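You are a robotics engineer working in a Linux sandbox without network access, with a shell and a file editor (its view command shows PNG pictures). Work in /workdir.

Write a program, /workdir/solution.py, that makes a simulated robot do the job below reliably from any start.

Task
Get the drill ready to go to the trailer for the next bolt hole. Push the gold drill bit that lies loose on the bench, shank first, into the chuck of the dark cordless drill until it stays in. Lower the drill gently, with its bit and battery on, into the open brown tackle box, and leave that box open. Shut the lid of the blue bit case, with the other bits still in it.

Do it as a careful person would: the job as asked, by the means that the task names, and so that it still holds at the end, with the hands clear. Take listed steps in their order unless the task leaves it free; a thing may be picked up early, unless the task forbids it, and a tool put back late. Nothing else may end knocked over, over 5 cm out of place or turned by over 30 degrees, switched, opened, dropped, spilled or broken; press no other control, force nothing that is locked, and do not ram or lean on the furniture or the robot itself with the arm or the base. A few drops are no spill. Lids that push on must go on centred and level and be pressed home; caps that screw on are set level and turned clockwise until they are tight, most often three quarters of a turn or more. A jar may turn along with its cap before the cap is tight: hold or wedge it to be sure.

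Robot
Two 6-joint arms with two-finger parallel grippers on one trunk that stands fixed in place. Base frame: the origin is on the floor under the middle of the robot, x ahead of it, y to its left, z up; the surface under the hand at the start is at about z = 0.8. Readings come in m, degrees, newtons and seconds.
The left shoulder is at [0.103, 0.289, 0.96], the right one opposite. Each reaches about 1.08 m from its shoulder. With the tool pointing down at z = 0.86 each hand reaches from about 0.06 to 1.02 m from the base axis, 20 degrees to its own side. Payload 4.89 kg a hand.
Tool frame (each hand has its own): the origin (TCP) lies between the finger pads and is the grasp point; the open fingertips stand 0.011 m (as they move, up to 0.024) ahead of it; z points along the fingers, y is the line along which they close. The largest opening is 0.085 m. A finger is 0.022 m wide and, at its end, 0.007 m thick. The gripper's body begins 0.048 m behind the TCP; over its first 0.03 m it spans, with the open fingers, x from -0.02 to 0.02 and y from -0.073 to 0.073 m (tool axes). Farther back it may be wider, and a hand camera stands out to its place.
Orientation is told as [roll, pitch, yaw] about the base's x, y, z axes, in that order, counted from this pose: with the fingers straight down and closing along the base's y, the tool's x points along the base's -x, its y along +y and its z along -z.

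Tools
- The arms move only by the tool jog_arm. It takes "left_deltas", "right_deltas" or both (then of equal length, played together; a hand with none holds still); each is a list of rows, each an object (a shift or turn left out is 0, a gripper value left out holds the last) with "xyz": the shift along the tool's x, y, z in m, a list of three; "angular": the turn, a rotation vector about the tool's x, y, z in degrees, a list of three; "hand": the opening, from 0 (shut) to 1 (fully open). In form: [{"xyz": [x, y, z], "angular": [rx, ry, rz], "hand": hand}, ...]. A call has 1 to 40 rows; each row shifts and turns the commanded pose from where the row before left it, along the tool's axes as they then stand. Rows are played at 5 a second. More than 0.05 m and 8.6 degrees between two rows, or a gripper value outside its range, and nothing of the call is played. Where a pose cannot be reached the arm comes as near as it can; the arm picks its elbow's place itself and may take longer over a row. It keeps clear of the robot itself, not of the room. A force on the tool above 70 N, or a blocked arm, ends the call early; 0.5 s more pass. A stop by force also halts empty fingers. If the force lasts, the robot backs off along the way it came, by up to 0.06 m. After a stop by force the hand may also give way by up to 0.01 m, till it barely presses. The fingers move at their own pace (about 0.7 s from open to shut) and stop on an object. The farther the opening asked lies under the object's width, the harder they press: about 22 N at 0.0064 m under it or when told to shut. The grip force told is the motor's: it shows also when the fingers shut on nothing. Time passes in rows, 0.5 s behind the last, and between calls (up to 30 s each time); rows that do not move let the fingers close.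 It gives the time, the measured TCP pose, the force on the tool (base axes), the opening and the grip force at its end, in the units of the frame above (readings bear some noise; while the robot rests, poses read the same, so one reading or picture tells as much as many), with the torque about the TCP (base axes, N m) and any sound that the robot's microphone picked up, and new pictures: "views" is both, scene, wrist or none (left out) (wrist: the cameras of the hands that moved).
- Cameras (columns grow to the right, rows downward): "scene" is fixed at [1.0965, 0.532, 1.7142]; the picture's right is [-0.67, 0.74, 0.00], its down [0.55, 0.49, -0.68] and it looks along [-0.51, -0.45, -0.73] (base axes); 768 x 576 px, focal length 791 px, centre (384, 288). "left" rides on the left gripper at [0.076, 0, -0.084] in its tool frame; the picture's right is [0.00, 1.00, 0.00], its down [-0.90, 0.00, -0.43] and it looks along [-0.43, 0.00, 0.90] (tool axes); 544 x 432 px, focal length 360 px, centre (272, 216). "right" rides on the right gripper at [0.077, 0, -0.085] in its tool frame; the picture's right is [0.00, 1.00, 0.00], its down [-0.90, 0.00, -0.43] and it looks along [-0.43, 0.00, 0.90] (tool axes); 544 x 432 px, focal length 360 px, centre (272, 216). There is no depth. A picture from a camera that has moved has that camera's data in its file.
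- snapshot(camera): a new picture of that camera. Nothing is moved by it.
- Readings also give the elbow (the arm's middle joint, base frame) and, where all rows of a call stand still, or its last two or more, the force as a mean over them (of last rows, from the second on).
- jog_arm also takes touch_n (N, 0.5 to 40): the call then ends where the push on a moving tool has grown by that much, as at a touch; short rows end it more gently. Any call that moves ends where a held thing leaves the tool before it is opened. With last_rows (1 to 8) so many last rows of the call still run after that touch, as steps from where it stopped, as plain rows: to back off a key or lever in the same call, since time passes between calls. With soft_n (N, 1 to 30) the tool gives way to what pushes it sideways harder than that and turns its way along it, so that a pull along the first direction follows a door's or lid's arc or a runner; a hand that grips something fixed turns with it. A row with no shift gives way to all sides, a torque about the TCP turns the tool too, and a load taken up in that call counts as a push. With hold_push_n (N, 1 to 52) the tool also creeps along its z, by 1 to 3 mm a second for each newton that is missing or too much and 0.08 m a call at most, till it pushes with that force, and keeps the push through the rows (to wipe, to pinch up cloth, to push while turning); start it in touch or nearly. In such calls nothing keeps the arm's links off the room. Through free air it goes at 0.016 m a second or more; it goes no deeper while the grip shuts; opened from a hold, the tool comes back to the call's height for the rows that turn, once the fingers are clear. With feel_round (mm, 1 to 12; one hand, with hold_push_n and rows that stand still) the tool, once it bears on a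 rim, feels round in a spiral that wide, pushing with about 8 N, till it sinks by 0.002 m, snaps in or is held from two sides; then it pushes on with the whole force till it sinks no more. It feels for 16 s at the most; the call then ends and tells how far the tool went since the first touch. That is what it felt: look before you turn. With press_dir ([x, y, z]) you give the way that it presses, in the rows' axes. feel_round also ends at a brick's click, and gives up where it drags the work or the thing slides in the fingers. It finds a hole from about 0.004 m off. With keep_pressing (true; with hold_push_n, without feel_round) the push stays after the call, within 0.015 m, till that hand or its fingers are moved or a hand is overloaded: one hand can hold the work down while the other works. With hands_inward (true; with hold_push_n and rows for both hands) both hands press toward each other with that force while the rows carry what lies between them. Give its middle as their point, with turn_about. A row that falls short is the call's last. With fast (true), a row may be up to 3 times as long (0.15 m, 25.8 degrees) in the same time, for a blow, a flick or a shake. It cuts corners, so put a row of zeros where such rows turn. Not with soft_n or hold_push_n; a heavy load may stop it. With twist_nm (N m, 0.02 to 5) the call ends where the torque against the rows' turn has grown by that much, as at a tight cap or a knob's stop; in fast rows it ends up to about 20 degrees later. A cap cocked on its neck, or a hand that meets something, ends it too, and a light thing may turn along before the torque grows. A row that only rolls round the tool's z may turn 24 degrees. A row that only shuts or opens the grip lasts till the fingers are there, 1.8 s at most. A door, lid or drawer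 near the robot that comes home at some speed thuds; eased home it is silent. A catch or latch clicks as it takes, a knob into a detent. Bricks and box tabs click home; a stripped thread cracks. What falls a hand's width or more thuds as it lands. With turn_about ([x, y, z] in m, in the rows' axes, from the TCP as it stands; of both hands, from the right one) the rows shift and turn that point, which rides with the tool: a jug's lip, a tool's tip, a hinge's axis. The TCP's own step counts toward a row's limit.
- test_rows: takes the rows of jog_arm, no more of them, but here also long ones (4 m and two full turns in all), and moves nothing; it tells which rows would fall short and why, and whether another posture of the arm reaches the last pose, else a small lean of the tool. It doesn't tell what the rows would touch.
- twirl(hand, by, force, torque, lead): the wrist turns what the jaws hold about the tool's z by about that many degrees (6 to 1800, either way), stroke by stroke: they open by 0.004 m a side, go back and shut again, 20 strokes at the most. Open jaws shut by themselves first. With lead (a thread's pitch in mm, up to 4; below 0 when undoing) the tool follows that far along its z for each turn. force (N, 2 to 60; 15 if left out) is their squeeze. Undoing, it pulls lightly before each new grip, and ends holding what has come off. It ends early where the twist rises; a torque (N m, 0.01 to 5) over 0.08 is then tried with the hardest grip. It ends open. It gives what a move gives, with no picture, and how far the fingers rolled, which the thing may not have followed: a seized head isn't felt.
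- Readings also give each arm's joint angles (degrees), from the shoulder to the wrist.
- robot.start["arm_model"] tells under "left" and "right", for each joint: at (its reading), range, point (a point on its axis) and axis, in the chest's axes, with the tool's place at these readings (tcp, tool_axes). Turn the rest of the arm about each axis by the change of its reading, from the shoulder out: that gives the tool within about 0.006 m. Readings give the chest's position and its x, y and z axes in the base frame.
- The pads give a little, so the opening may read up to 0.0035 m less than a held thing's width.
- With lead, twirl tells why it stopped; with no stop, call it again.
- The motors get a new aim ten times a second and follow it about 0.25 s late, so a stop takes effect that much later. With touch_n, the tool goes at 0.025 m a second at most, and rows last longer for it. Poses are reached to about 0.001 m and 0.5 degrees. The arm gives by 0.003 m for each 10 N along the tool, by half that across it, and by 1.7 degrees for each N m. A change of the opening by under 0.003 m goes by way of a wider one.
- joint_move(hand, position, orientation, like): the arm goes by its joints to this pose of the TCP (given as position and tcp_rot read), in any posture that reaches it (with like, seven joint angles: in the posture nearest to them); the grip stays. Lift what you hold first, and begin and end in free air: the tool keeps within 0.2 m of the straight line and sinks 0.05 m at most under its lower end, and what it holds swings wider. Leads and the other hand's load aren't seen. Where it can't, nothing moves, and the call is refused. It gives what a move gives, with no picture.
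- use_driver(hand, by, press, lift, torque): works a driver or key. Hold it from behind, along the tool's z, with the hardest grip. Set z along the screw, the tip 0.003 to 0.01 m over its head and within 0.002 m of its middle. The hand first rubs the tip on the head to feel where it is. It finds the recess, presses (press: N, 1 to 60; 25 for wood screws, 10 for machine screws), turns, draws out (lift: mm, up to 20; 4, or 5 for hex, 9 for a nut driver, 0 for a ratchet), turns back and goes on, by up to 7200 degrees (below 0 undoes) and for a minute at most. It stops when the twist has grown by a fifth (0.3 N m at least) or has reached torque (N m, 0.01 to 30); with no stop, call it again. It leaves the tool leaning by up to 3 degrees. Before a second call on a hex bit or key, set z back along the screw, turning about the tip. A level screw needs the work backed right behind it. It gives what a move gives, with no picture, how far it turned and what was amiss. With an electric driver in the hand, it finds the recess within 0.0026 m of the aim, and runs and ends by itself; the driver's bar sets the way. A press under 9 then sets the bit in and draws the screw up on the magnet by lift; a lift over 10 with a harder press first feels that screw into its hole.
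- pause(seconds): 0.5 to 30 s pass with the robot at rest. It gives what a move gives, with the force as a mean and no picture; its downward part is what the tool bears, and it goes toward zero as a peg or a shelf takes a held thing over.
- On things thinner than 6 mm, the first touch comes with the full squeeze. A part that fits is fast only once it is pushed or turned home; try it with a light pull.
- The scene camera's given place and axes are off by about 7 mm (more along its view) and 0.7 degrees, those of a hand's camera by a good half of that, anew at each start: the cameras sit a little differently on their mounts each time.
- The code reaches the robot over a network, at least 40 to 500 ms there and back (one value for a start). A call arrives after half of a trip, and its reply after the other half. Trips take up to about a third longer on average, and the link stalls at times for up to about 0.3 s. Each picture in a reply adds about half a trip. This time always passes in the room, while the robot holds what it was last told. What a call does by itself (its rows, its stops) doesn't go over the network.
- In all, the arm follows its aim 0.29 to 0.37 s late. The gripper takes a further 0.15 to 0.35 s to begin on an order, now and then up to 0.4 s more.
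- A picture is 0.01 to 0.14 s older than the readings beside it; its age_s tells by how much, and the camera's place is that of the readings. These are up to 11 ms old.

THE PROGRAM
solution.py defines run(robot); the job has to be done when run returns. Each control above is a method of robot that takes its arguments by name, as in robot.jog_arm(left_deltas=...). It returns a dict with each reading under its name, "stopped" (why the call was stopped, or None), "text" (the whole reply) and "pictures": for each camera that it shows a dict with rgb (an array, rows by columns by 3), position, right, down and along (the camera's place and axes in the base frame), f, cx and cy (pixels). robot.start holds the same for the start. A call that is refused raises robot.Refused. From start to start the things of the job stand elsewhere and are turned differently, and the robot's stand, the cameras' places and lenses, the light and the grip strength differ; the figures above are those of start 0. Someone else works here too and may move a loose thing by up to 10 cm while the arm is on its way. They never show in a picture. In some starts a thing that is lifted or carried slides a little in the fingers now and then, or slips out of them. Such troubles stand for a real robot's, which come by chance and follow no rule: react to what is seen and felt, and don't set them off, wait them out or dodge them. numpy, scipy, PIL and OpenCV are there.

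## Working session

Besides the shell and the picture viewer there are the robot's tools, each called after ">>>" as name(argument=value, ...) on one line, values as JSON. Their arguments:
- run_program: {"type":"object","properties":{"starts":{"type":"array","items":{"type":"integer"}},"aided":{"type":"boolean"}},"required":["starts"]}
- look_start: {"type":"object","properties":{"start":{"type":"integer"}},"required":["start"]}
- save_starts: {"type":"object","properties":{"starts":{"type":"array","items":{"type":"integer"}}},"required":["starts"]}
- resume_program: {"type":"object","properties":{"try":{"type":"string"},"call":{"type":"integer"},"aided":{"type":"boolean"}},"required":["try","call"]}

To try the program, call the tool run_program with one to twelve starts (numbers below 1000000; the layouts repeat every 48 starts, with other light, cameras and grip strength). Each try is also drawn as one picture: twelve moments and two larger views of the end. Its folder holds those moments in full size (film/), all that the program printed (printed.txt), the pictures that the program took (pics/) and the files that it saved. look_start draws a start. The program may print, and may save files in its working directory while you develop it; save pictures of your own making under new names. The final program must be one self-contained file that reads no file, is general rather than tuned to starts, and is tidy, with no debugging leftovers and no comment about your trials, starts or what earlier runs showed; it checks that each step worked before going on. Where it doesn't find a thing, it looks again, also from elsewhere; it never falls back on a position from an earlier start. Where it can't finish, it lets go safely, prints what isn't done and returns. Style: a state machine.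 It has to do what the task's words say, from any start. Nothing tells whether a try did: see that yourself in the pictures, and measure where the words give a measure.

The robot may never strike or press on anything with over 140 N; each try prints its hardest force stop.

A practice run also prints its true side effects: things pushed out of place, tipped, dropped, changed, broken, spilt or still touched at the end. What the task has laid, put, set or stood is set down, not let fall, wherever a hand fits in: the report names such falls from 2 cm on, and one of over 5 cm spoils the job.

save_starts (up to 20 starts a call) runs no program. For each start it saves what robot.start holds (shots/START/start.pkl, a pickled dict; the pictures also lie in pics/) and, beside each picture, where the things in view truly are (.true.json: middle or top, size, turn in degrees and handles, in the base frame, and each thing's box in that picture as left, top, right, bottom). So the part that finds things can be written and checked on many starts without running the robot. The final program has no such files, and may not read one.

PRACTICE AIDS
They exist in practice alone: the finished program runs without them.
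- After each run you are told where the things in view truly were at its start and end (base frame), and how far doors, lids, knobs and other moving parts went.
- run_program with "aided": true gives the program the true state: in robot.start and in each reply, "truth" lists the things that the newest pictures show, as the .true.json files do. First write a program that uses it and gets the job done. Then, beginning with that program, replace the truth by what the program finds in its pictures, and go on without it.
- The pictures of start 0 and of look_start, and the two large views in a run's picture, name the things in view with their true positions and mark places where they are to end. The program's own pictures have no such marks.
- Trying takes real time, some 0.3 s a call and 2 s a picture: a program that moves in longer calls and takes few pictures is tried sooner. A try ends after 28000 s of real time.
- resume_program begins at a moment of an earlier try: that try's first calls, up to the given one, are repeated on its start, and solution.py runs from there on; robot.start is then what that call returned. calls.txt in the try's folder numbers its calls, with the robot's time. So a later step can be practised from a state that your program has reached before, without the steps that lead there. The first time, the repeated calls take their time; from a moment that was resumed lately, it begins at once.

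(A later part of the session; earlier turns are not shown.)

```bash
cd /workdir && cat src/c_*.py src/d_*.py src/e_*.py
```

```text
# ======================================================================================
# The things of the job: their sizes and shapes, each in its own frame. Blocks stand for them
# in planning; hulls (the corners of convex parts) stand for them in pictures.
# ======================================================================================

BENCH_Z = 0.8


def slab(low, high, rounding=0.0, frame=np.eye(4)):
    """The hull of a cuboid whose edges along z are rounded."""
    angles = np.radians(np.add.outer([0, 90, 180, 270], [0, 45, 90] if rounding else [45])).ravel()
    around = np.column_stack([np.cos(angles), np.sin(angles)])
    quarter = np.repeat([(1, 1), (0, 1), (0, 0), (1, 0)], len(around) // 4, axis=0)
    rim = np.where(quarter, np.subtract(high[:2], rounding), np.add(low[:2], rounding)) + rounding * around
    return apply(frame, [(x, y, z) for z in (low[2], high[2]) for x, y in rim])


def spindle(*stations, y=0.0):
    """The hull of a round body along z, from its (z, radius) stations."""
    return np.array([(radius * np.cos(a), y + radius * np.sin(a), z)
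                     for z, radius in stations for a in np.arange(12) * np.pi / 6])


def prism(half_width, *outline):
    """The hull of an outline in (y, z), drawn out to both sides along x."""
    return np.array([(x, y, z) for x in (-half_width, half_width) for y, z in outline])


# The bench's frame lies at the inner foot of its backboard's free end; x runs along that board.
# Its blocks are the top, the backboard and the steel post.
BENCH_TOP = slab((0.0, -0.80, BENCH_Z), (1.3, 0.0, BENCH_Z))
BOARD_HULLS = [slab((0, 0, BENCH_Z), (1.3, 0.025, BENCH_Z + 0.15))]
BENCH_BLOCKS = [block((-0.3, -1.2, 0.6), (2, 0.3, BENCH_Z)),
                block((-0.005, -0.005, 0.6), (2, 0.03, BENCH_Z + 0.155)),
                block((0.70, -0.40, BENCH_Z), (0.88, -0.26, BENCH_Z + 0.28))]

# The box's frame lies under its middle; x points to its hinge.
# Its blocks are the four walls, and the open lid with its tab and its handle.
BOX_X, BOX_Y, BOX_WALL, BOX_FLOOR, BOX_RIM = 0.130, 0.150, 0.004, BENCH_Z + 0.004, BENCH_Z + 0.19
BOX_LID = pose((0.127, 0, BOX_RIM + 0.015)) @ turn(EY, 98)
BOX_HULLS = [slab((-0.129, -0.149, BENCH_Z), (0.129, 0.149, BOX_RIM), 0.018),
             slab((-0.260, -0.147, -0.012), (0.0, 0.147, -0.002), 0.008, BOX_LID)]
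BOX_BLOCKS = [block((-BOX_X, -BOX_Y, BENCH_Z), (BOX_WALL - BOX_X, BOX_Y, BOX_RIM)),
              block((BOX_X - BOX_WALL, -BOX_Y, BENCH_Z), (BOX_X + 0.005, BOX_Y, BOX_RIM + 0.015)),
              block((-BOX_X, -BOX_Y, BENCH_Z), (BOX_X, BOX_WALL - BOX_Y, BOX_RIM)),
              block((-BOX_X, BOX_Y - BOX_WALL, BENCH_Z), (BOX_X, BOX_Y, BOX_RIM)),
              block((-0.266, -BOX_Y, -0.016), (0.004, BOX_Y, 0.004), BOX_LID),
              block((-0.282, -0.04, -0.016), (-0.25, 0.04, 0.004), BOX_LID),
              block((-0.145, -0.072, 0.0), (-0.112, 0.072, 0.048), BOX_LID)]

# The case's frame lies under the middle of its hinge; x points to its front.
CASE_HINGE, CASE_DEPTH, CASE_HALF = np.array([0, 0, BENCH_Z + 0.02]), 0.143, 0.085


def case_lid(angle):
    return pose(CASE_HINGE) @ turn(EY, -angle)


def case_hulls(angle):
    return [slab((0.003, -CASE_HALF, BENCH_Z), (CASE_DEPTH, CASE_HALF, BENCH_Z + 0.02), 0.014),
            slab((0.003, -CASE_HALF, 0.0), (CASE_DEPTH, CASE_HALF, 0.005), 0.010, case_lid(angle))]


def case_blocks(angle):
    return [block((-0.005, -0.088, BENCH_Z), (0.17, 0.088, BENCH_Z + 0.025)),
            block((0.0, -0.088, -0.004), (0.160, 0.088, 0.010), case_lid(angle))]


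# The drill's frame lies in the chuck's mouth: z points out of the chuck, y away from the battery.
DRILL_HULLS = [
    spindle((0.0, 0.012), (-0.010, 0.017)),
    spindle((-0.010, 0.018), (-0.018, 0.020), (-0.053, 0.020)),
    spindle((-0.053, 0.023), (-0.080, 0.026)),
    spindle((-0.080, 0.027), (-0.100, 0.029), (-0.170, 0.028), (-0.181, 0.020), y=0.001),
    slab((-0.017, -0.137, 0.020), (0.017, -0.091, 0.135), 0.016, turn(EX, 90)),
    prism(0.008, (-0.065, -0.090), (-0.065, -0.072), (-0.030, -0.066), (-0.030, -0.090)),
    prism(0.031, (-0.154, -0.124), (-0.154, -0.024), (-0.143, -0.027), (-0.135, -0.065), (-0.135, -0.124)),
    prism(0.037, (-0.205, -0.116), (-0.205, 0.001), (-0.180, 0.001), (-0.154, -0.027), (-0.154, -0.116))]
DRILL_BLOCKS = [
    block((-0.016, -0.016, -0.030), (0.016, 0.016, 0.0), rounding=0.008),
    block((-0.021, -0.021, -0.075), (0.021, 0.021, -0.008), rounding=0.015),
    block((-0.027, -0.027, -0.100), (0.027, 0.027, -0.052), rounding=0.015),
    block((-0.029, -0.030, -0.182), (0.029, 0.036, -0.080), rounding=0.015),
    block((-0.014, -0.040, -0.090), (0.014, -0.025, -0.058)),
    block((-0.031, -0.037, -0.106), (0.031, -0.027, -0.092)),
    block((-0.008, -0.066, -0.090), (0.008, -0.040, -0.070)),
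    block((-0.031, -0.154, -0.125), (0.031, -0.131, -0.055)),
    block((-0.031, -0.154, -0.055), (0.031, -0.138, -0.024)),
    block((-0.037, -0.205, -0.116), (0.037, -0.154, -0.027)),
    block((-0.037, -0.205, -0.030), (0.037, -0.180, 0.001)),
    block((-0.037, -0.037, -0.020), (0.037, 0.0, 0.002), pose((0, -0.155, -0.026)) @ turn(EX, -45))]
DRILL_WEIGHT, DRILL_BALANCE = 13.0, np.array([0, -0.103, -0.071])
DRILL_HANDLE = block((-0.0215, -0.140, -0.138), (0.0215, -0.020, -0.072), rounding=0.010)
DRILL_SPHERES = np.vstack(
    [beads((0, 0, -0.016), (0, 0, -0.060), 0.021, 3), beads((0, 0.002, -0.085), (0, 0.002, -0.157), 0.031, 5),
     beads((0, -0.045, -0.114), (0, -0.130, -0.114), 0.024, 4)]
    + [beads((x, *a), (x, *b), 0.012, count) for x in (-0.029, 0.029) for a, b, count in
       (((-0.197, -0.108), (-0.197, -0.007), 8), ((-0.182, -0.007), (-0.146, -0.034), 3),
        ((-0.172, -0.108), (-0.144, -0.116), 2))])
# The ways in which the drill can lie: on its back with the chuck up, on either side, or on its battery.
ON_BACK, UPRIGHT = 0, 3
DRILL_RESTS = [pose((0, 0, BENCH_Z + 0.176)) @ turn(EX, 18.9),
               *[pose((0, 0, BENCH_Z + 0.028)) @ turn(EY, side * 90) @ turn(EZ, -side * 3.3) for side in (-1, 1)],
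               pose((0, 0, BENCH_Z + 0.205)) @ turn(EX, 90)]

# The bit's frame lies in the end of its shank; z points to its tip.
BIT_LENGTH, BIT_RADIUS, CHUCK_DEPTH = 0.116, 0.0045, 0.022
BIT_HULL = spindle((0, BIT_RADIUS), (BIT_LENGTH - 0.003, BIT_RADIUS), (BIT_LENGTH, 0.001))
BIT_BLOCK = rod((0, 0, 0), BIT_LENGTH * EZ, BIT_RADIUS)
BIT_SPHERES = beads(0.004 * EZ, (BIT_LENGTH - 0.004) * EZ, BIT_RADIUS + 0.002, 10)
SEATED = pose((0, 0, -CHUCK_DEPTH))
# The loose bit lies on the bench, or in the box if it has fallen there.
BIT_RESTS = [pose((-BIT_LENGTH / 2, 0, floor + BIT_RADIUS)) @ turn(EY, 90) for floor in (BENCH_Z, BOX_FLOOR)]


# ======================================================================================
# Planning: clearance among cuboids, and paths through joint space.
# ======================================================================================

STAND = [block((-0.13, -0.56, 0.70), (0.17, 0.56, 0.80)), block((-0.13, -0.04, 0.8), (-0.05, 0.04, 2.0))]
JOINT_SWEEP = np.array([1.0, 1.0, 0.8, 0.5, 0.4, 0.2])


def arm_blocks(hand, tool):
    """An arm at rest as cuboids; the last of them holds its fingers."""
    links = forward(hand, joints_for(hand, tool[None]))[1][0]
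    ends = np.cumsum([0] + [count for *_, count in LINKS])
    blocks = [rod(links[a], links[b - 1], LINK_RADII[a]) for a, b in zip(ends[:-1], ends[1:])]
    return blocks + [block((-0.056, -0.045, -0.16), (0.04, 0.045, -0.075), tool),
                     block((0.04, -0.025, -0.13), (0.107, 0.025, -0.075), tool),
                     block((-0.021, -0.075, -0.11), (0.021, 0.075, -0.048), tool),
                     block((-0.021, -0.075, -0.048), (0.021, 0.075, 0.025), tool)]


def sphere_gaps(middles, radii, blocks):
    """For each row of spheres, the least gap to each cuboid that is anywhere near."""
    low, high = middles.min(axis=(0, 1)), middles.max(axis=(0, 1))
    middles, gaps = middles.astype(np.float32), [np.ones(len(middles))]
    for frame, half, rounding in blocks:
        axes = frame[:3, :3]
        if np.all(np.abs(((low + high) / 2 - frame[:3, 3]) @ axes) < half + (high - low) / 2 @ np.abs(axes) + 0.11):
            over = np.abs((middles - frame[:3, 3].astype(np.float32)) @ axes.astype(np.float32))
            over -= (half - rounding).astype(np.float32)
            inside = np.minimum(np.maximum(np.maximum(over[..., 0], over[..., 1]), over[..., 2]), 0)
            np.maximum(over, 0, out=over)
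            distance = np.sqrt(np.einsum("...i,...i", over, over)) + inside
            gaps.append((distance - radii).min(axis=1) - rounding)
    return np.column_stack(gaps)


class Space:
    """One arm among obstacles. `load` is what it holds, as spheres in the tool frame;
    `touched` are obstacles that the fingers and the load, but nothing else, may meet;
    `mishaps` are tool poses where something went wrong, and count as tight places, then as closed ones;
    `shunned` are obstacles for the links short of the last; `margin` is how far the links keep from obstacles."""

    def __init__(self, hand, blocks, opening, load=(), touched=(), mishaps=(), shunned=(), margin=ARM_MARGIN):
        self.hand, self.blocks, self.touched, self.shunned = hand, list(blocks) + STAND, list(touched), shunned
        self.low, self.high, self.link_radii = JOINT_LOW[hand], JOINT_HIGH[hand], LINK_RADII + margin
        self.mishaps = joints_for(hand, np.reshape(mishaps, (-1, 4, 4)))
        self.spheres = hand_spheres(opening)
        self.bulky = np.nonzero(self.spheres[:, 2] < -0.03)[0]
        self.outer = np.arange(0, len(self.spheres), 5)
        self.load = np.arange(len(self.spheres), len(self.spheres) + len(load))
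        self.spheres = np.vstack([self.spheres, *load])

    def gaps(self, joints):
        """For rows of joint angles: the gaps beyond the margins to the obstacles, to the arm itself
        and to the joints' limits; -1 where out of range."""
        slack = np.column_stack([0.0015 * np.minimum(joints - self.low, self.high - joints),
                                 0.5 * (wrist_reach(joints) - 0.06)])
        valid = np.all(slack >= 0, axis=1)
        if not valid.any():
            return np.full((len(joints), 1), -1.0)
        tools, links = forward(self.hand, joints[valid])
        spots, radii = apply(tools, self.spheres[:, :3]), self.spheres[:, 3]
        pairs = ((self.outer, slice(0, 24, 2), 0.020), (self.load, slice(0, 32), 0.030),
                 (self.load, slice(32, 35), 0.012))
        own = [(np.linalg.norm(spots[:, part, None] - links[:, None, reach], axis=-1)
                - radii[part, None] - LINK_RADII[reach]).min(axis=(1, 2), initial=1) - margin
               for part, reach, margin in pairs]
        repeats = np.all(np.abs(joints[valid, None] - self.mishaps) * JOINT_SWEEP < 6, axis=2).sum(axis=1)
        lowest = sunk(links, joints[valid])
        gaps = np.column_stack([sphere_gaps(lowest[:, 3:], self.link_radii[3:], self.blocks + self.touched),
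                                sphere_gaps(lowest[:, 3:-5], self.link_radii[3:-5], self.shunned),
                                sphere_gaps(spots, radii, self.blocks),
                                sphere_gaps(spots[:, self.bulky], radii[self.bulky], self.touched),
                                *own, slack[valid], 0.08 * 0.25 ** repeats - 0.002])
        out = np.full((len(joints), gaps.shape[1]), -1.0)
        out[valid] = gaps
        return out

    def room(self, joints):
        return np.concatenate([self.gaps(joints[k:k + 400]).min(axis=1) for k in range(0, len(joints), 400)] or [[]])

    def room_at(self, tools):
        """The clearance at tool poses, in an array of any shape."""
        return self.room(joints_for(self.hand, tools.reshape(-1, 4, 4))).reshape(tools.shape[:-2])

    def escape(self, start, way, distance):
        """Tool poses that lead from a pose along a direction, swerving and tilting to keep some
        room, and the least room that they leave; they end early where none is left."""
        aside = np.vstack([np.zeros(3), *[k * aimed(EZ, way, np.array([1, 0.1, 0]))[:3, :2].T for k in (1, -1)]])
        shifts = pose(0.01 * unit(way) + 0.004 * aside)[:, None]
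        tilts = np.array([np.eye(4)] + [turn(axis, k) for axis in np.eye(3) for k in (1.8, -1.8)])
        effort = np.add.outer(np.arange(5) > 0, 1.5 * (np.arange(7) > 0)).ravel() * 4e-6
        track, least = [start], float(self.room_at(start))
        while len(track) <= distance / 0.01 and least >= 0:
            options = (shifts @ track[-1] @ tilts).reshape(-1, 4, 4)
            gaps = self.gaps(joints_for(self.hand, options))
            squeeze = np.maximum(0.018 - gaps, 0) ** 2 + np.maximum(0.004 - gaps, 0) * 0.05
            best = np.argmin(squeeze.sum(axis=1) + effort)
            track.append(options[best])
            least = min(least, gaps[best].min())
        return np.array(track), least

    def path(self, start, goal, rooms=(0.03, 0.01, 0.0), rules=()):
        """Tool poses that lead from one pose to another with the first of some clearances that can be had,
        or None. Each of the `rules` tells for tool poses whether they may be passed."""
        ends = joints_for(self.hand, np.array([start, goal]))
        ends[0] = np.clip(ends[0], self.low, self.high)
        at_ends = self.room(ends)
        if np.isnan(ends).any() or at_ends[1] < 0:
            return None
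        for room in rooms:
            def free(a, b):
                joints = self.between(a, b)
                away = np.abs((joints[:, None] - ends) * JOINT_SWEEP).max(axis=2)
                clear = self.room(joints) >= np.minimum(room, (at_ends - 0.002 + 0.0012 * away).min(axis=1))
                return np.all([clear] + [rule(forward(self.hand, joints)[0]) for rule in rules], axis=0)
            corners = self.search(ends, free)
            if corners is not None:
                joints = np.vstack([self.between(a, b) for a, b in zip(corners[:-1], corners[1:])])
                return forward(self.hand, joints)[0]
        return None

    @staticmethod
    def between(a, b):
        count = int(np.abs((b - a) * JOINT_SWEEP).max() / 1.0) + 1
        return np.linspace(a, b, count + 1)[1:]

    def search(self, ends, free):
        """Grows a tree from either end until they join, then cuts the corners."""
        if free(*ends).all():
            return ends
        random = np.random.default_rng(0)
        low = np.maximum(self.low, ends.min(axis=0) - (30, 45, 35, 35, 35, 40))
        high = np.minimum(self.high, ends.max(axis=0) + (30, 10, 30, 35, 35, 40))
        trees = [[[ends[0]]], [[ends[1]]]]

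        def grow(tree, target):
            branch = min(tree, key=lambda b: np.abs((b[-1] - target) * JOINT_SWEEP).sum())
            clear = free(branch[-1], target)
            reached = len(clear) if clear.all() else int(np.argmin(clear)) - 2
            if reached > 0:
                tree.append(branch + [self.between(branch[-1], target)[reached - 1]])
            return reached > 0, clear.all()

        for attempt in range(300):
            one, other = trees[attempt % 2], trees[1 - attempt % 2]
            if grow(one, random.uniform(low, high))[0] and grow(other, one[-1][-1])[1]:
                corners = trees[0][-1] + trees[1][-1][-2::-1]
                break
        else:
            return None
        for _ in range(40):
            if len(corners) > 2:
                i, j = np.sort(random.choice(len(corners) - 1, 2, replace=False))
                a, b = (corners[k] + random.uniform() * (corners[k + 1] - corners[k]) for k in (i, j))
                if free(a, b).all():
                    corners = corners[:i + 1] + [a, b] + corners[j + 1:]
        return corners


# ======================================================================================
# The robot's controls, in terms of poses.
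# ======================================================================================

TOUCHED = "force on the tool changed"


class Setback(Exception):
    """A step did not work out; the state machine looks again and decides anew."""


def pieces(start, poses, length, degrees):
    """Poses split into stretches of about a length or a turn."""
    steps = [max(np.divide(gap(a, b), (length, degrees))) for a, b in zip([start, *poses], poses)]
    shares = np.cumsum(steps) * np.ceil(sum(steps)) / (sum(steps) + 1e-6)
    return np.split(np.asarray(poses), 1 + np.nonzero(np.diff(shares.astype(int)))[0])


class Driver:
    """Moves the arms along poses and keeps the newest readings. `drift` corrects a hand's readings
    by what its last picture told of its pose."""

    def __init__(self, robot):
        self.robot, self.reading = robot, robot.start
        self.drift = {hand: np.eye(4) for hand in HANDS}

    def tool_as_read(self, hand):
        angles = Rotation.from_euler("xyz", self.reading[hand + "_tcp_rot"], degrees=True)
        return pose(self.reading[hand + "_position"], angles.as_matrix() @ TOOL_DOWN)

    def tool(self, hand):
        return self.drift[hand] @ self.tool_as_read(hand)

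    def opening(self, hand):
        return self.reading[hand + "_gripper_width"]

    def force(self, hand):
        """The mean force on the tool at rest."""
        self.reading = self.robot.pause(seconds=0.8)
        return np.array(self.reading[hand + "_mean force"])

    def jog(self, hand, rows, **options):
        """Plays rows; gives the reason for a stop, or None."""
        for first in range(0, len(rows), 40):
            self.reading = self.robot.jog_arm(**{hand + "_deltas": rows[first:first + 40]}, **options)
            if self.reading["stopped"]:
                return self.reading["stopped"]
        return None

    def follow(self, hand, poses, step=0.04, angle=7.5, **options):
        """Leads the tool through poses, easing in and out; gives the reason for a stop, or None."""
        track = [self.tool(hand)]
        for goal in poses:
            track.extend(line(track[-1], goal, step / 8, angle / 8))
        rows_to = np.cumsum([0] + [max(np.divide(gap(a, b), (step, angle))) for a, b in zip(track, track[1:])])
        marks, here = [], 0.0
        while here < rows_to[-1] - 1e-6:
            here += min(1.0, 0.35 + 0.5 * here, 0.25 + 0.4 * (rows_to[-1] - here))
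            marks.append(min(np.searchsorted(rows_to, here - 1e-6), len(track) - 1))
        rows = []
        for a, b in zip([0] + marks, marks):
            rows.append({"xyz": apply(inverse(track[a]), track[b][:3, 3]).tolist(),
                         "angular": turn_between(track[a], track[b]).tolist()})
        return self.jog(hand, rows + [{}], **options)

    def lead(self, hand, poses, length=0.25, **options):
        """Follows poses piece by piece, so that errors do not add up. A stop is a setback, but a touch
        only if it is felt twice: a load that shifts in the fingers gives a jolt as well."""
        track = np.vstack([line(a, b) for a, b in zip([self.tool(hand), *poses], poses)])
        for piece in pieces(self.tool(hand), track, length, 250 * length):
            stop = self.follow(hand, piece, **options)
            if stop and TOUCHED in stop:
                stop = self.follow(hand, self.rest_of(hand, piece), **options)
            if stop or np.any(np.greater(gap(self.tool(hand), piece[-1]), (0.015, 5))):
                raise Setback(stop or f"the {hand} hand fell short")

    def rest_of(self, hand, track):
        """The part of a track that still lies ahead of a hand."""
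        nearest = np.argmin([np.dot(gap(self.tool(hand), step), (1, 0.002)) for step in track])
        return track[min(nearest + 1, len(track) - 1):]

    def glide(self, hand, poses, touch_n=5):
        """Follows poses slowly through a tight place; a touch is a setback."""
        self.lead(hand, poses, 0.06, step=0.005, angle=1.5, touch_n=touch_n)

    def settle(self, hand, goal, within=0.0007):
        """Takes out what a move has left of the way to its goal."""
        for _ in range(3):
            if np.any(np.greater(gap(self.tool(hand), goal), (within, 600 * within))):
                self.glide(hand, [goal])

    def inch(self, hand, shift):
        """A small step in the base's axes; gives the mean force after it."""
        stop = self.jog(hand, [{"xyz": (shift @ self.tool(hand)[:3, :3]).tolist()}] + [{}] * 4)
        if stop:
            raise Setback(stop)
        return np.array(self.reading[hand + "_mean force"])

    def grip(self, hand, *openings):
        self.jog(hand, [{"hand": float(np.clip(opening / FULL_OPENING, 0, 1))} for opening in openings] + [{}])
```

```bash
cd /workdir && cat src/h_*.py
```

```text
# ======================================================================================
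# Grasps and places: the ways to do each step, and which of them has the most room.
# ======================================================================================

BIT_OPENING, STAND_OFF, ARMS_APART = 0.026, 0.045, 0.025
MOVE_COST = 9.0
HANDLE_MIDDLE = np.array([0, -0.109, -0.114])


def other_hand(hand):
    return HANDS[hand == "left"]


def hand_over(hand, x, y, z, yaw, pitch):
    """A tool pose for the left hand, or its mirror image for the right hand."""
    side = -INWARD[hand]
    return pose((x, side * y, z)) @ turn(EZ, side * yaw) @ turn(EY, -pitch) @ pose(rotation=TOOL_DOWN)


PARKED = {hand: hand_over(hand, 0.30, 0.44, 1.38, -42, 18) for hand in HANDS}


def raised(poses, heights, way=EZ):
    """Poses shifted by each of several distances, along a new last axis."""
    return pose(np.multiply.outer(heights, way)) @ poses[..., None, :, :]


def shortage(room):
    """The cost of having little room."""
    return np.where(room < 0, np.inf, 6 * np.maximum(1 - room / 0.008, 0) + 2 * np.maximum(1 - room / 0.025, 0))


def least(options):
    """The cheapest of (cost, result) pairs; the result is None if none has a finite cost."""
    return min([(np.inf, None), *options], key=lambda pair: pair[0])


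def cheapest(costs, check, tries=12):
    """Puts options, cheapest first, to a check that gives a further cost and a result; it tries more
    of them while none has passed. Gives the least total cost and its result."""
    best = (np.inf, None)
    for count, flat in enumerate(np.argsort(costs, axis=None)[:5 * tries]):
        index = np.unravel_index(flat, costs.shape)
        if costs[index] < best[0] - 3.5 and (count < tries or np.isinf(best[0])):
            more, result = check(*index)
            best = least([best, (costs[index] + more, result)])
    return best


def bit_grasps(bit):
    """Tool poses that pinch the lying bit, and a cost for each."""
    grasps, costs = [], []
    for (side, far), (tilt, askew), (along, off) in itertools.product(
            ((1, 0), (-1, 5)), ((0, 0), (8, 0.5), (-8, 1)), ((0.056, 0), (0.046, 0.5), (0.068, 1), (0.082, 4))):
        spot = apply(bit, along * EZ) + (0.001 - BIT_RADIUS + PAD_HALF_WIDTH * np.sin(np.radians(abs(tilt)))) * EZ
        grasps.append(aimed(spot, -EZ, -side * bit[:3, 2]) @ turn(EY, side * tilt) @ pose(-fingertip(0.009) * EZ))
        costs.append(far + askew + off)
    return np.array(grasps), np.array(costs)


@dataclass(frozen=True)
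class Grip:
    """A hold on the drill's handle: the tool's pose and the way by which it leaves, in the drill's frame;
    how far that way goes; the handle's width there; the fingers' opening before they shut; and a cost,
    as the handle twists in fingers that meet it askew."""

    tool: np.ndarray
    way: np.ndarray
    reach: float
    width: float
    opening: float
    cost: float = 0.0


def handle_grip(around, lean, facing, short, veer, *sizes):
    """The grip that comes down the z of a frame in the handle, leaning and stopping short of its origin."""
    tool = around @ turn(EX, -lean) @ aimed((0, 0, 0), -EZ, -facing * EY) @ pose(-short * EZ)
    return Grip(tool, (around @ turn(EX, -veer))[:3, 2], *sizes)


FRONT_GRIP = handle_grip(pose(HANDLE_MIDDLE), 14.5, 1, 0.016, 3, 0.13, 0.044, 0.062)
GRIPS = [FRONT_GRIP] + [handle_grip(pose((0, -0.104, -0.105)) @ turn(EX, -3.6) @ turn(EY, roll),
                                    lean, facing, 0.0, lean, 0.09, 0.067, FULL_OPENING, askew)
                        for roll in (-90, 90) for facing in (-1, 1) for lean, askew in ((8, 0), (18, 6))]


@dataclass(frozen=True)
class Hold:
    """How a hand gets to the drill and takes it from a place, or leaves it there: the tool's tracks
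    away from that place, empty and loaded."""

    hand: str
    grip: Grip
    drill: Thing
    empty: np.ndarray
    loaded: np.ndarray


def box_places(box, roll, pitch):
    """Places of the drill on its back in the box, by yaw and shift; its poses as it touches down there
    with a tilt from which it rights itself; and the gaps that it leaves to the walls."""
    points = np.vstack(DRILL_HULLS + [spindle((BIT_LENGTH - CHUCK_DEPTH, BIT_RADIUS))])
    lying = DRILL_RESTS[ON_BACK]
    pivot = apply(lying, HANDLE_MIDDLE) * (1, 1, 0) + BENCH_Z * EZ
    tilted = turn(EY, roll, pivot) @ turn(EX, pitch, pivot) @ lying
    tilted = pose((BOX_FLOOR - apply(tilted, points)[:, 2].min()) * EZ) @ tilted
    yaws = np.arange(0, 360, 3)
    spread = apply(turn(EZ, yaws), np.vstack([apply(lying, points), apply(tilted, points)]))[..., :2]
    low, high = spread.min(axis=1)[:, None], spread.max(axis=1)[:, None]
    shifts = np.array(list(itertools.product(np.arange(-5, 6) * 0.011, np.arange(-2, 3) * 0.012)))
    gaps = ((BOX_X - BOX_WALL, BOX_Y - BOX_WALL) - (high - low) / 2 - np.abs(shifts)).min(axis=2)
    spots = (shifts - (low + high) / 2) @ box.frame[:2, :2].T + box.frame[:2, 3]
    places = np.dstack([spots, np.broadcast_to(box.place[2] + yaws[:, None], gaps.shape)])
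    return places, placed(places) @ tilted, gaps


def lid_tracks(case):
    """Tracks of the shut fingers that come down behind the case's lid and push it shut, and a cost for each.
    The fingertips lead, keep to one spot of the lid and avoid its tab, so that its edge does not catch on them."""
    tip, tracks, costs = fingertip(0), [], []
    arc = apply(case_lid(np.linspace(case.place[3], 0, 17)), (0.12, 0, 0.005)) - PAD_HALF_WIDTH * EX
    behind = apply(case_lid(case.place[3]), (0.16, 0, 0.03))[0] - PAD_HALF_WIDTH
    start = np.array([min(behind, arc[0][0]), 0, arc[0][2]]) + 0.015 * EZ * (case.place[3] < 85)
    spots = np.array([start + 0.08 * EZ, start + 0.04 * EZ, start, *arc])
    for (aside, off), (lean, askew), (lead, blunt), facing in itertools.product(
            ((0.052, 0), (-0.052, 0), (0, 3)), ((0, 0), (20, 1), (-20, 1)), ((26, 0), (13, 2), (0, 5)), (1, -1)):
        higher = 0.00015 * abs(lean) + PAD_HALF_WIDTH * np.sin(np.radians(lead))
        tools = aimed(spots + (0, aside, higher), -(turn(EX, lean) @ turn(EY, -lead))[:3, 2], facing * EX)
        tracks.append(case.frame @ tools @ pose(-tip * EZ))
        costs.append(off + askew + blunt)
    return np.array(tracks), np.array(costs)


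@dataclass(frozen=True)
class Scene:
    """The things as last seen. `bit` is None while no loose bit is seen;
    `fitted` tells whether it stands in the chuck; `mishaps` lists hands and where they came to grief;
    `margin` is how far the arms' links keep from things."""

    wood: Thing
    box: Thing
    case: Thing
    drill: Thing
    bit: Thing = None
    fitted: bool = False
    mishaps: tuple = ()
    margin: float = ARM_MARGIN

    def drill_blocks(self, drill):
        return drill.blocks + moved([BIT_BLOCK] * self.fitted, drill.frame @ SEATED)

    def drill_spheres(self, frame=np.eye(4)):
        return carried(np.vstack([DRILL_SPHERES] + [carried(BIT_SPHERES, SEATED)] * self.fitted), frame)

    def space(self, hand, opening, other=None, skip=(), extra=(), low=False, touched=(), load=(), shunned=()):
        """The room for one arm, with the other one parked or at a given pose. With `low`, the fingers
        and the load may meet the bench top."""
        partner = other_hand(hand)
        top, *blocks = self.wood.blocks + self.box.blocks + list(extra)
        blocks += grown(arm_blocks(partner, PARKED[partner] if other is None else other), ARMS_APART)
        blocks += [] if "case" in skip else self.case.blocks
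        blocks += [] if "drill" in skip else self.drill_blocks(self.drill)
        return Space(hand, blocks + [top] * (not low), opening, load, [top] * low + list(touched),
                     [tool for whose, tool in self.mishaps if whose == hand], shunned, self.margin)

    def over_bench(self, points):
        """How far, as seen from above, points lie from the bench's end and from the backboard, box and case."""
        below = points * (1, 1, 0) + (BENCH_Z + 0.01) * EZ
        gaps = sphere_gaps(below[:, None], 0.0, self.wood.blocks[1:] + self.box.blocks + self.case.blocks)
        return np.minimum(gaps.min(axis=1), apply(inverse(self.wood.frame), points)[:, 0])

    def best_insertion(self, hand, held, start):
        """The cost and the tool pose that holds the bit's end in the chuck's mouth, coming from a pose."""
        tools = self.drill.frame @ turn(EZ, np.arange(0, 360, 10)) @ inverse(held)
        track = raised(tools, [-CHUCK_DEPTH - 0.004, 0, STAND_OFF], self.drill.frame[:3, 2])
        track = np.concatenate([track, track[:, :1] @ pose(-0.045 * EZ)], axis=1)
        travel = np.abs(joints_for(hand, tools) - joints_for(hand, start[None])).max(axis=1)
        costs = shortage(self.space(hand, BIT_OPENING).room_at(track).min(axis=1)) + np.nan_to_num(travel / 90) ** 2
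        return costs.min(), tools[costs.argmin()]

    def best_bit_grasp(self):
        """The cost, and the hand and its track up from the lying bit, such that it can be put into the chuck."""
        if self.bit is None:
            return np.inf, None
        grasps, own = bit_grasps(self.bit.frame)
        spaces = [self.space(hand, BIT_OPENING, low=True) for hand in HANDS]

        def check(h, k):
            cost, _ = self.best_insertion(HANDS[h], inverse(grasps[k]) @ self.bit.frame, grasps[k])
            track, room = spaces[h].escape(grasps[k] @ pose(-0.02 * EZ), EZ, 0.06 * np.isfinite(cost))
            return cost + shortage(room) / 2, (HANDS[h], np.array([grasps[k], *track]))

        return cheapest(own + np.array([shortage(space.room_at(grasps)) for space in spaces]), check, tries=30)

    def best_bit_place(self, hand, held):
        """The track up from a free place on the bench where a hand can lay the bit down; None if there is none."""
        grid = list(itertools.product(np.arange(0.08, 0.4, 0.04), np.arange(-0.5, -0.05, 0.04), range(0, 360, 30)))
        tracks = raised(self.wood.frame @ placed(grid) @ BIT_RESTS[0] @ inverse(held), np.arange(5) * 0.025)
        room = self.space(hand, BIT_OPENING, low=True, load=carried(BIT_SPHERES, held)).room_at(tracks).min(axis=1)
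        costs = shortage(room - 0.01) + 4 * np.linalg.norm(tracks[:, 0, :2, 3] - self.drill.frame[:2, 3], axis=1)
        costs[self.in_box(tracks[:, 0], (0, 0, 0))] = np.inf
        return tracks[costs.argmin()] if np.isfinite(costs.min()) else None

    def handling_costs(self, hand, grip, frames):
        """Rough costs of holding the drill at poses."""
        nose = self.drill_spheres(inverse(grip.tool))[[0, -2, -1] if self.fitted else [0]]
        space = self.space(hand, grip.opening, skip=["drill"], low=True, load=nose)
        afar = joints_for(hand, frames @ pose(grip.reach * grip.way) @ grip.tool)
        return shortage(np.where(np.isnan(afar).any(axis=1), -1, space.room_at(frames @ grip.tool)))

    def hold(self, hand, grip, drill, frame=None):
        """The cost and the tracks of taking or leaving the drill; `frame` is its pose in the hand there."""
        tool, inside = (drill.frame if frame is None else frame) @ grip.tool, self.in_box(drill.frame)
        whole = self.drill_blocks(drill)
        slim = grown(whole, -0.009 if frame is None else -0.014)
        empty, room = self.space(hand, grip.opening, skip=["drill"], extra=slim, low=True, shunned=whole).escape(
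            tool, drill.frame[:3, :3] @ grip.way, grip.reach + 0.07 * inside)
        load = self.drill_spheres(inverse(grip.tool)) - (0, 0, 0, 0.014 * (drill is self.drill))
        loaded, more = self.space(hand, grip.width, skip=["drill"], low=True, load=load).escape(
            tool, EZ, 0.21 if inside else 0.06)
        return shortage(min(room, more)), Hold(hand, grip, drill, empty, loaded)

    def in_box(self, frames, point=HANDLE_MIDDLE):
        """Whether a point of a thing, as a rule the drill's handle, is in the box at poses."""
        return np.all(np.abs(apply(inverse(self.box.frame) @ frames, point)[..., :2]) < (BOX_X, BOX_Y), axis=-1)

    def best_stowing(self, hand, grip=FRONT_GRIP):
        """The cost and the hold of leaving the drill in the box."""
        costs, options = [], []
        for roll, pitch in itertools.product((0, 7, -7, 13, -13, 18, -18), (0, 4, -4, 8, -8)):
            places, frames, gaps = box_places(self.box, roll, pitch)
            tilt = (roll / 6) ** 2 + (pitch / 3) ** 2
            cost = np.where(gaps > 0.008, tilt + np.maximum(0.024 - gaps, 0) * 300, np.inf)
            tried = cost < min(costs, default=np.inf) + 6
            cost[tried] += self.handling_costs(hand, grip, frames[tried])
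            cost[~tried] = np.inf
            for yaw, shift in enumerate(cost.argmin(axis=1)):
                costs.append(cost[yaw, shift])
                options.append((Thing("drill", tuple(places[yaw, shift])), frames[yaw, shift]))
        return cheapest(np.array(costs), lambda k: self.hold(hand, grip, *options[k]))

    def bench_places(self, rest):
        """Free places for the drill on the near part of the bench, and a cost for each. A loose bit
        that is not seen is taken to lie under the drill. Upright places lie closer, as few of them can be reached."""
        step, yaws = (0.025, range(0, 360, 8)) if rest == UPRIGHT else (0.045, range(0, 360, 20))
        grid = list(itertools.product(np.arange(0.05, 0.42, step), np.arange(-0.52, -0.05, step), yaws))
        frames = self.wood.frame @ placed(grid) @ pose(-apply(DRILL_RESTS[rest], HANDLE_MIDDLE) * (1, 1, 0))
        own = self.drill_spheres()
        spheres = apply(frames @ DRILL_RESTS[rest], own[:, :3])
        along = apply(inverse(self.wood.frame), spheres[:, spheres[0, :, 2] < BENCH_Z + 0.05])[..., 0]
        others = self.wood.blocks[1:] + self.case.blocks + self.box.blocks
        if not self.fitted:
            others += grown(self.drill.blocks, 0.02) if self.bit is None else grown(self.bit.blocks, 0.01)
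        room = sphere_gaps(spheres, own[:, 3], others).min(axis=1) - 0.01
        on_bench = (along.min(axis=1) > 0.025) & (along.max(axis=1) < 0.45)
        free = (room > 0) & on_bench & ~self.in_box(frames @ DRILL_RESTS[rest])
        yaws = np.degrees(np.arctan2(frames[:, 1, 0], frames[:, 0, 0]))
        drills = [Thing("drill", tuple(place), rest) for place in np.column_stack([frames[:, :2, 3], yaws])[free]]
        return drills, 3 * np.maximum(1 - room[free] / 0.05, 0)

    def takes(self):
        """For each hand and grip with which the drill can be taken where it lies, the cost and the hold."""
        takes = [self.hold(hand, grip, self.drill) for hand in HANDS for grip in GRIPS]
        return [(cost + hold.grip.cost, hold) for cost, hold in takes if np.isfinite(cost)]

    def best_restaging(self, takes, stowing):
        """The cost of moving the drill on the bench and doing the rest from there, and the two holds of
        that move. A drill that lies on its side is first stood upright, from where it can be laid on its back."""
        rest = ON_BACK if self.drill.rest in (ON_BACK, UPRIGHT) else UPRIGHT
        takes = [(cost, take) for cost, take in takes if rest == UPRIGHT or take.grip is FRONT_GRIP]
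        drills, crowded = self.bench_places(rest)
        if not drills or not takes:
            return np.inf, None
        frames = np.array([drill.frame for drill in drills])
        later = replace(self, fitted=self.fitted or rest == ON_BACK)
        onward = np.array([later.handling_costs(hand, FRONT_GRIP, frames) + (stowing[hand][0] if rest == ON_BACK else 0)
                           for hand in HANDS])
        usable = np.isfinite(onward).any(axis=0)
        for twist in (-10, 10) * (rest == UPRIGHT):  # the handle may roll in the fingers on the way there
            rolled = frames[usable] @ turn(EY, twist, HANDLE_MIDDLE)
            awkward = np.minimum(*[later.handling_costs(hand, FRONT_GRIP, rolled) for hand in HANDS])
            crowded[usable] += np.minimum(awkward, 8) / 2
        costs = np.full((len(takes), len(drills)), np.inf)
        for row, (cost, take) in zip(costs, takes):
            row[usable] = MOVE_COST + cost + self.handling_costs(take.hand, take.grip, frames[usable])

        def check(k, place):
            take, drill = takes[k][1], drills[place]
            cost, leave = self.hold(take.hand, take.grip, drill)
            if np.isfinite(cost):
                cost += later.hold(HANDS[onward[:, place].argmin()], FRONT_GRIP, drill)[0] / 2
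            if np.isfinite(cost) and rest == ON_BACK and self.bit is not None:
                cost += replace(self, drill=drill).best_bit_grasp()[0]
            return cost, (take, leave)

        return cheapest(costs + crowded + onward.min(axis=0), check)

    def stowings(self):
        """For each hand, the cost and the hold of leaving the fitted drill in the box."""
        return {hand: replace(self, fitted=True).best_stowing(hand) for hand in HANDS}

    def best_leaving(self, take, bench_only):
        """The hold of leaving the drill that is already in the hand: in the box, else on the bench."""
        stowing = self.stowings()
        ready = self.fitted and self.drill.rest == ON_BACK and not bench_only
        return least([stowing[take.hand]] * ready + [(50, self.hold(take.hand, take.grip, self.drill)[1])]
                     + [(cost, move[1]) for cost, move in [self.best_restaging([(0, take)], stowing)] if move])[1]

    def best_square_move(self, stowing):
        """The cost of the rest of the drill's moves and the two holds of the next; None if the bit comes first."""
        best = (np.inf, None)
        if self.drill.rest == ON_BACK:
            best = least([(cost + stowing[take.hand][0], (take, stowing[take.hand][1]))
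                          for cost, take in replace(self, fitted=True).takes()])
            if not self.fitted:
                best = (best[0] + self.best_bit_grasp()[0], None)
        if best[0] > MOVE_COST + least(stowing.values())[0] + 6:
            best = least([best, self.best_restaging(self.takes(), stowing)])
        return best

    def best_move(self):
        """The two holds of the drill's next move, or None if the bit should be fitted first or nothing can be done.
        A drill that cannot be taken squarely is taken a little askew, and turns as the fingers shut."""
        stowing, (x, y, yaw) = self.stowings(), self.drill.place
        for twist in (0, 7, -7, 14, -14):
            spot = apply(turn(EZ, twist, apply(self.drill.frame, HANDLE_MIDDLE)), (x, y, 0))[:2]
            cost, move = replace(self, drill=replace(self.drill, place=(*spot, yaw + twist))).best_square_move(stowing)
            if np.isfinite(cost):
                return move
        return None
```

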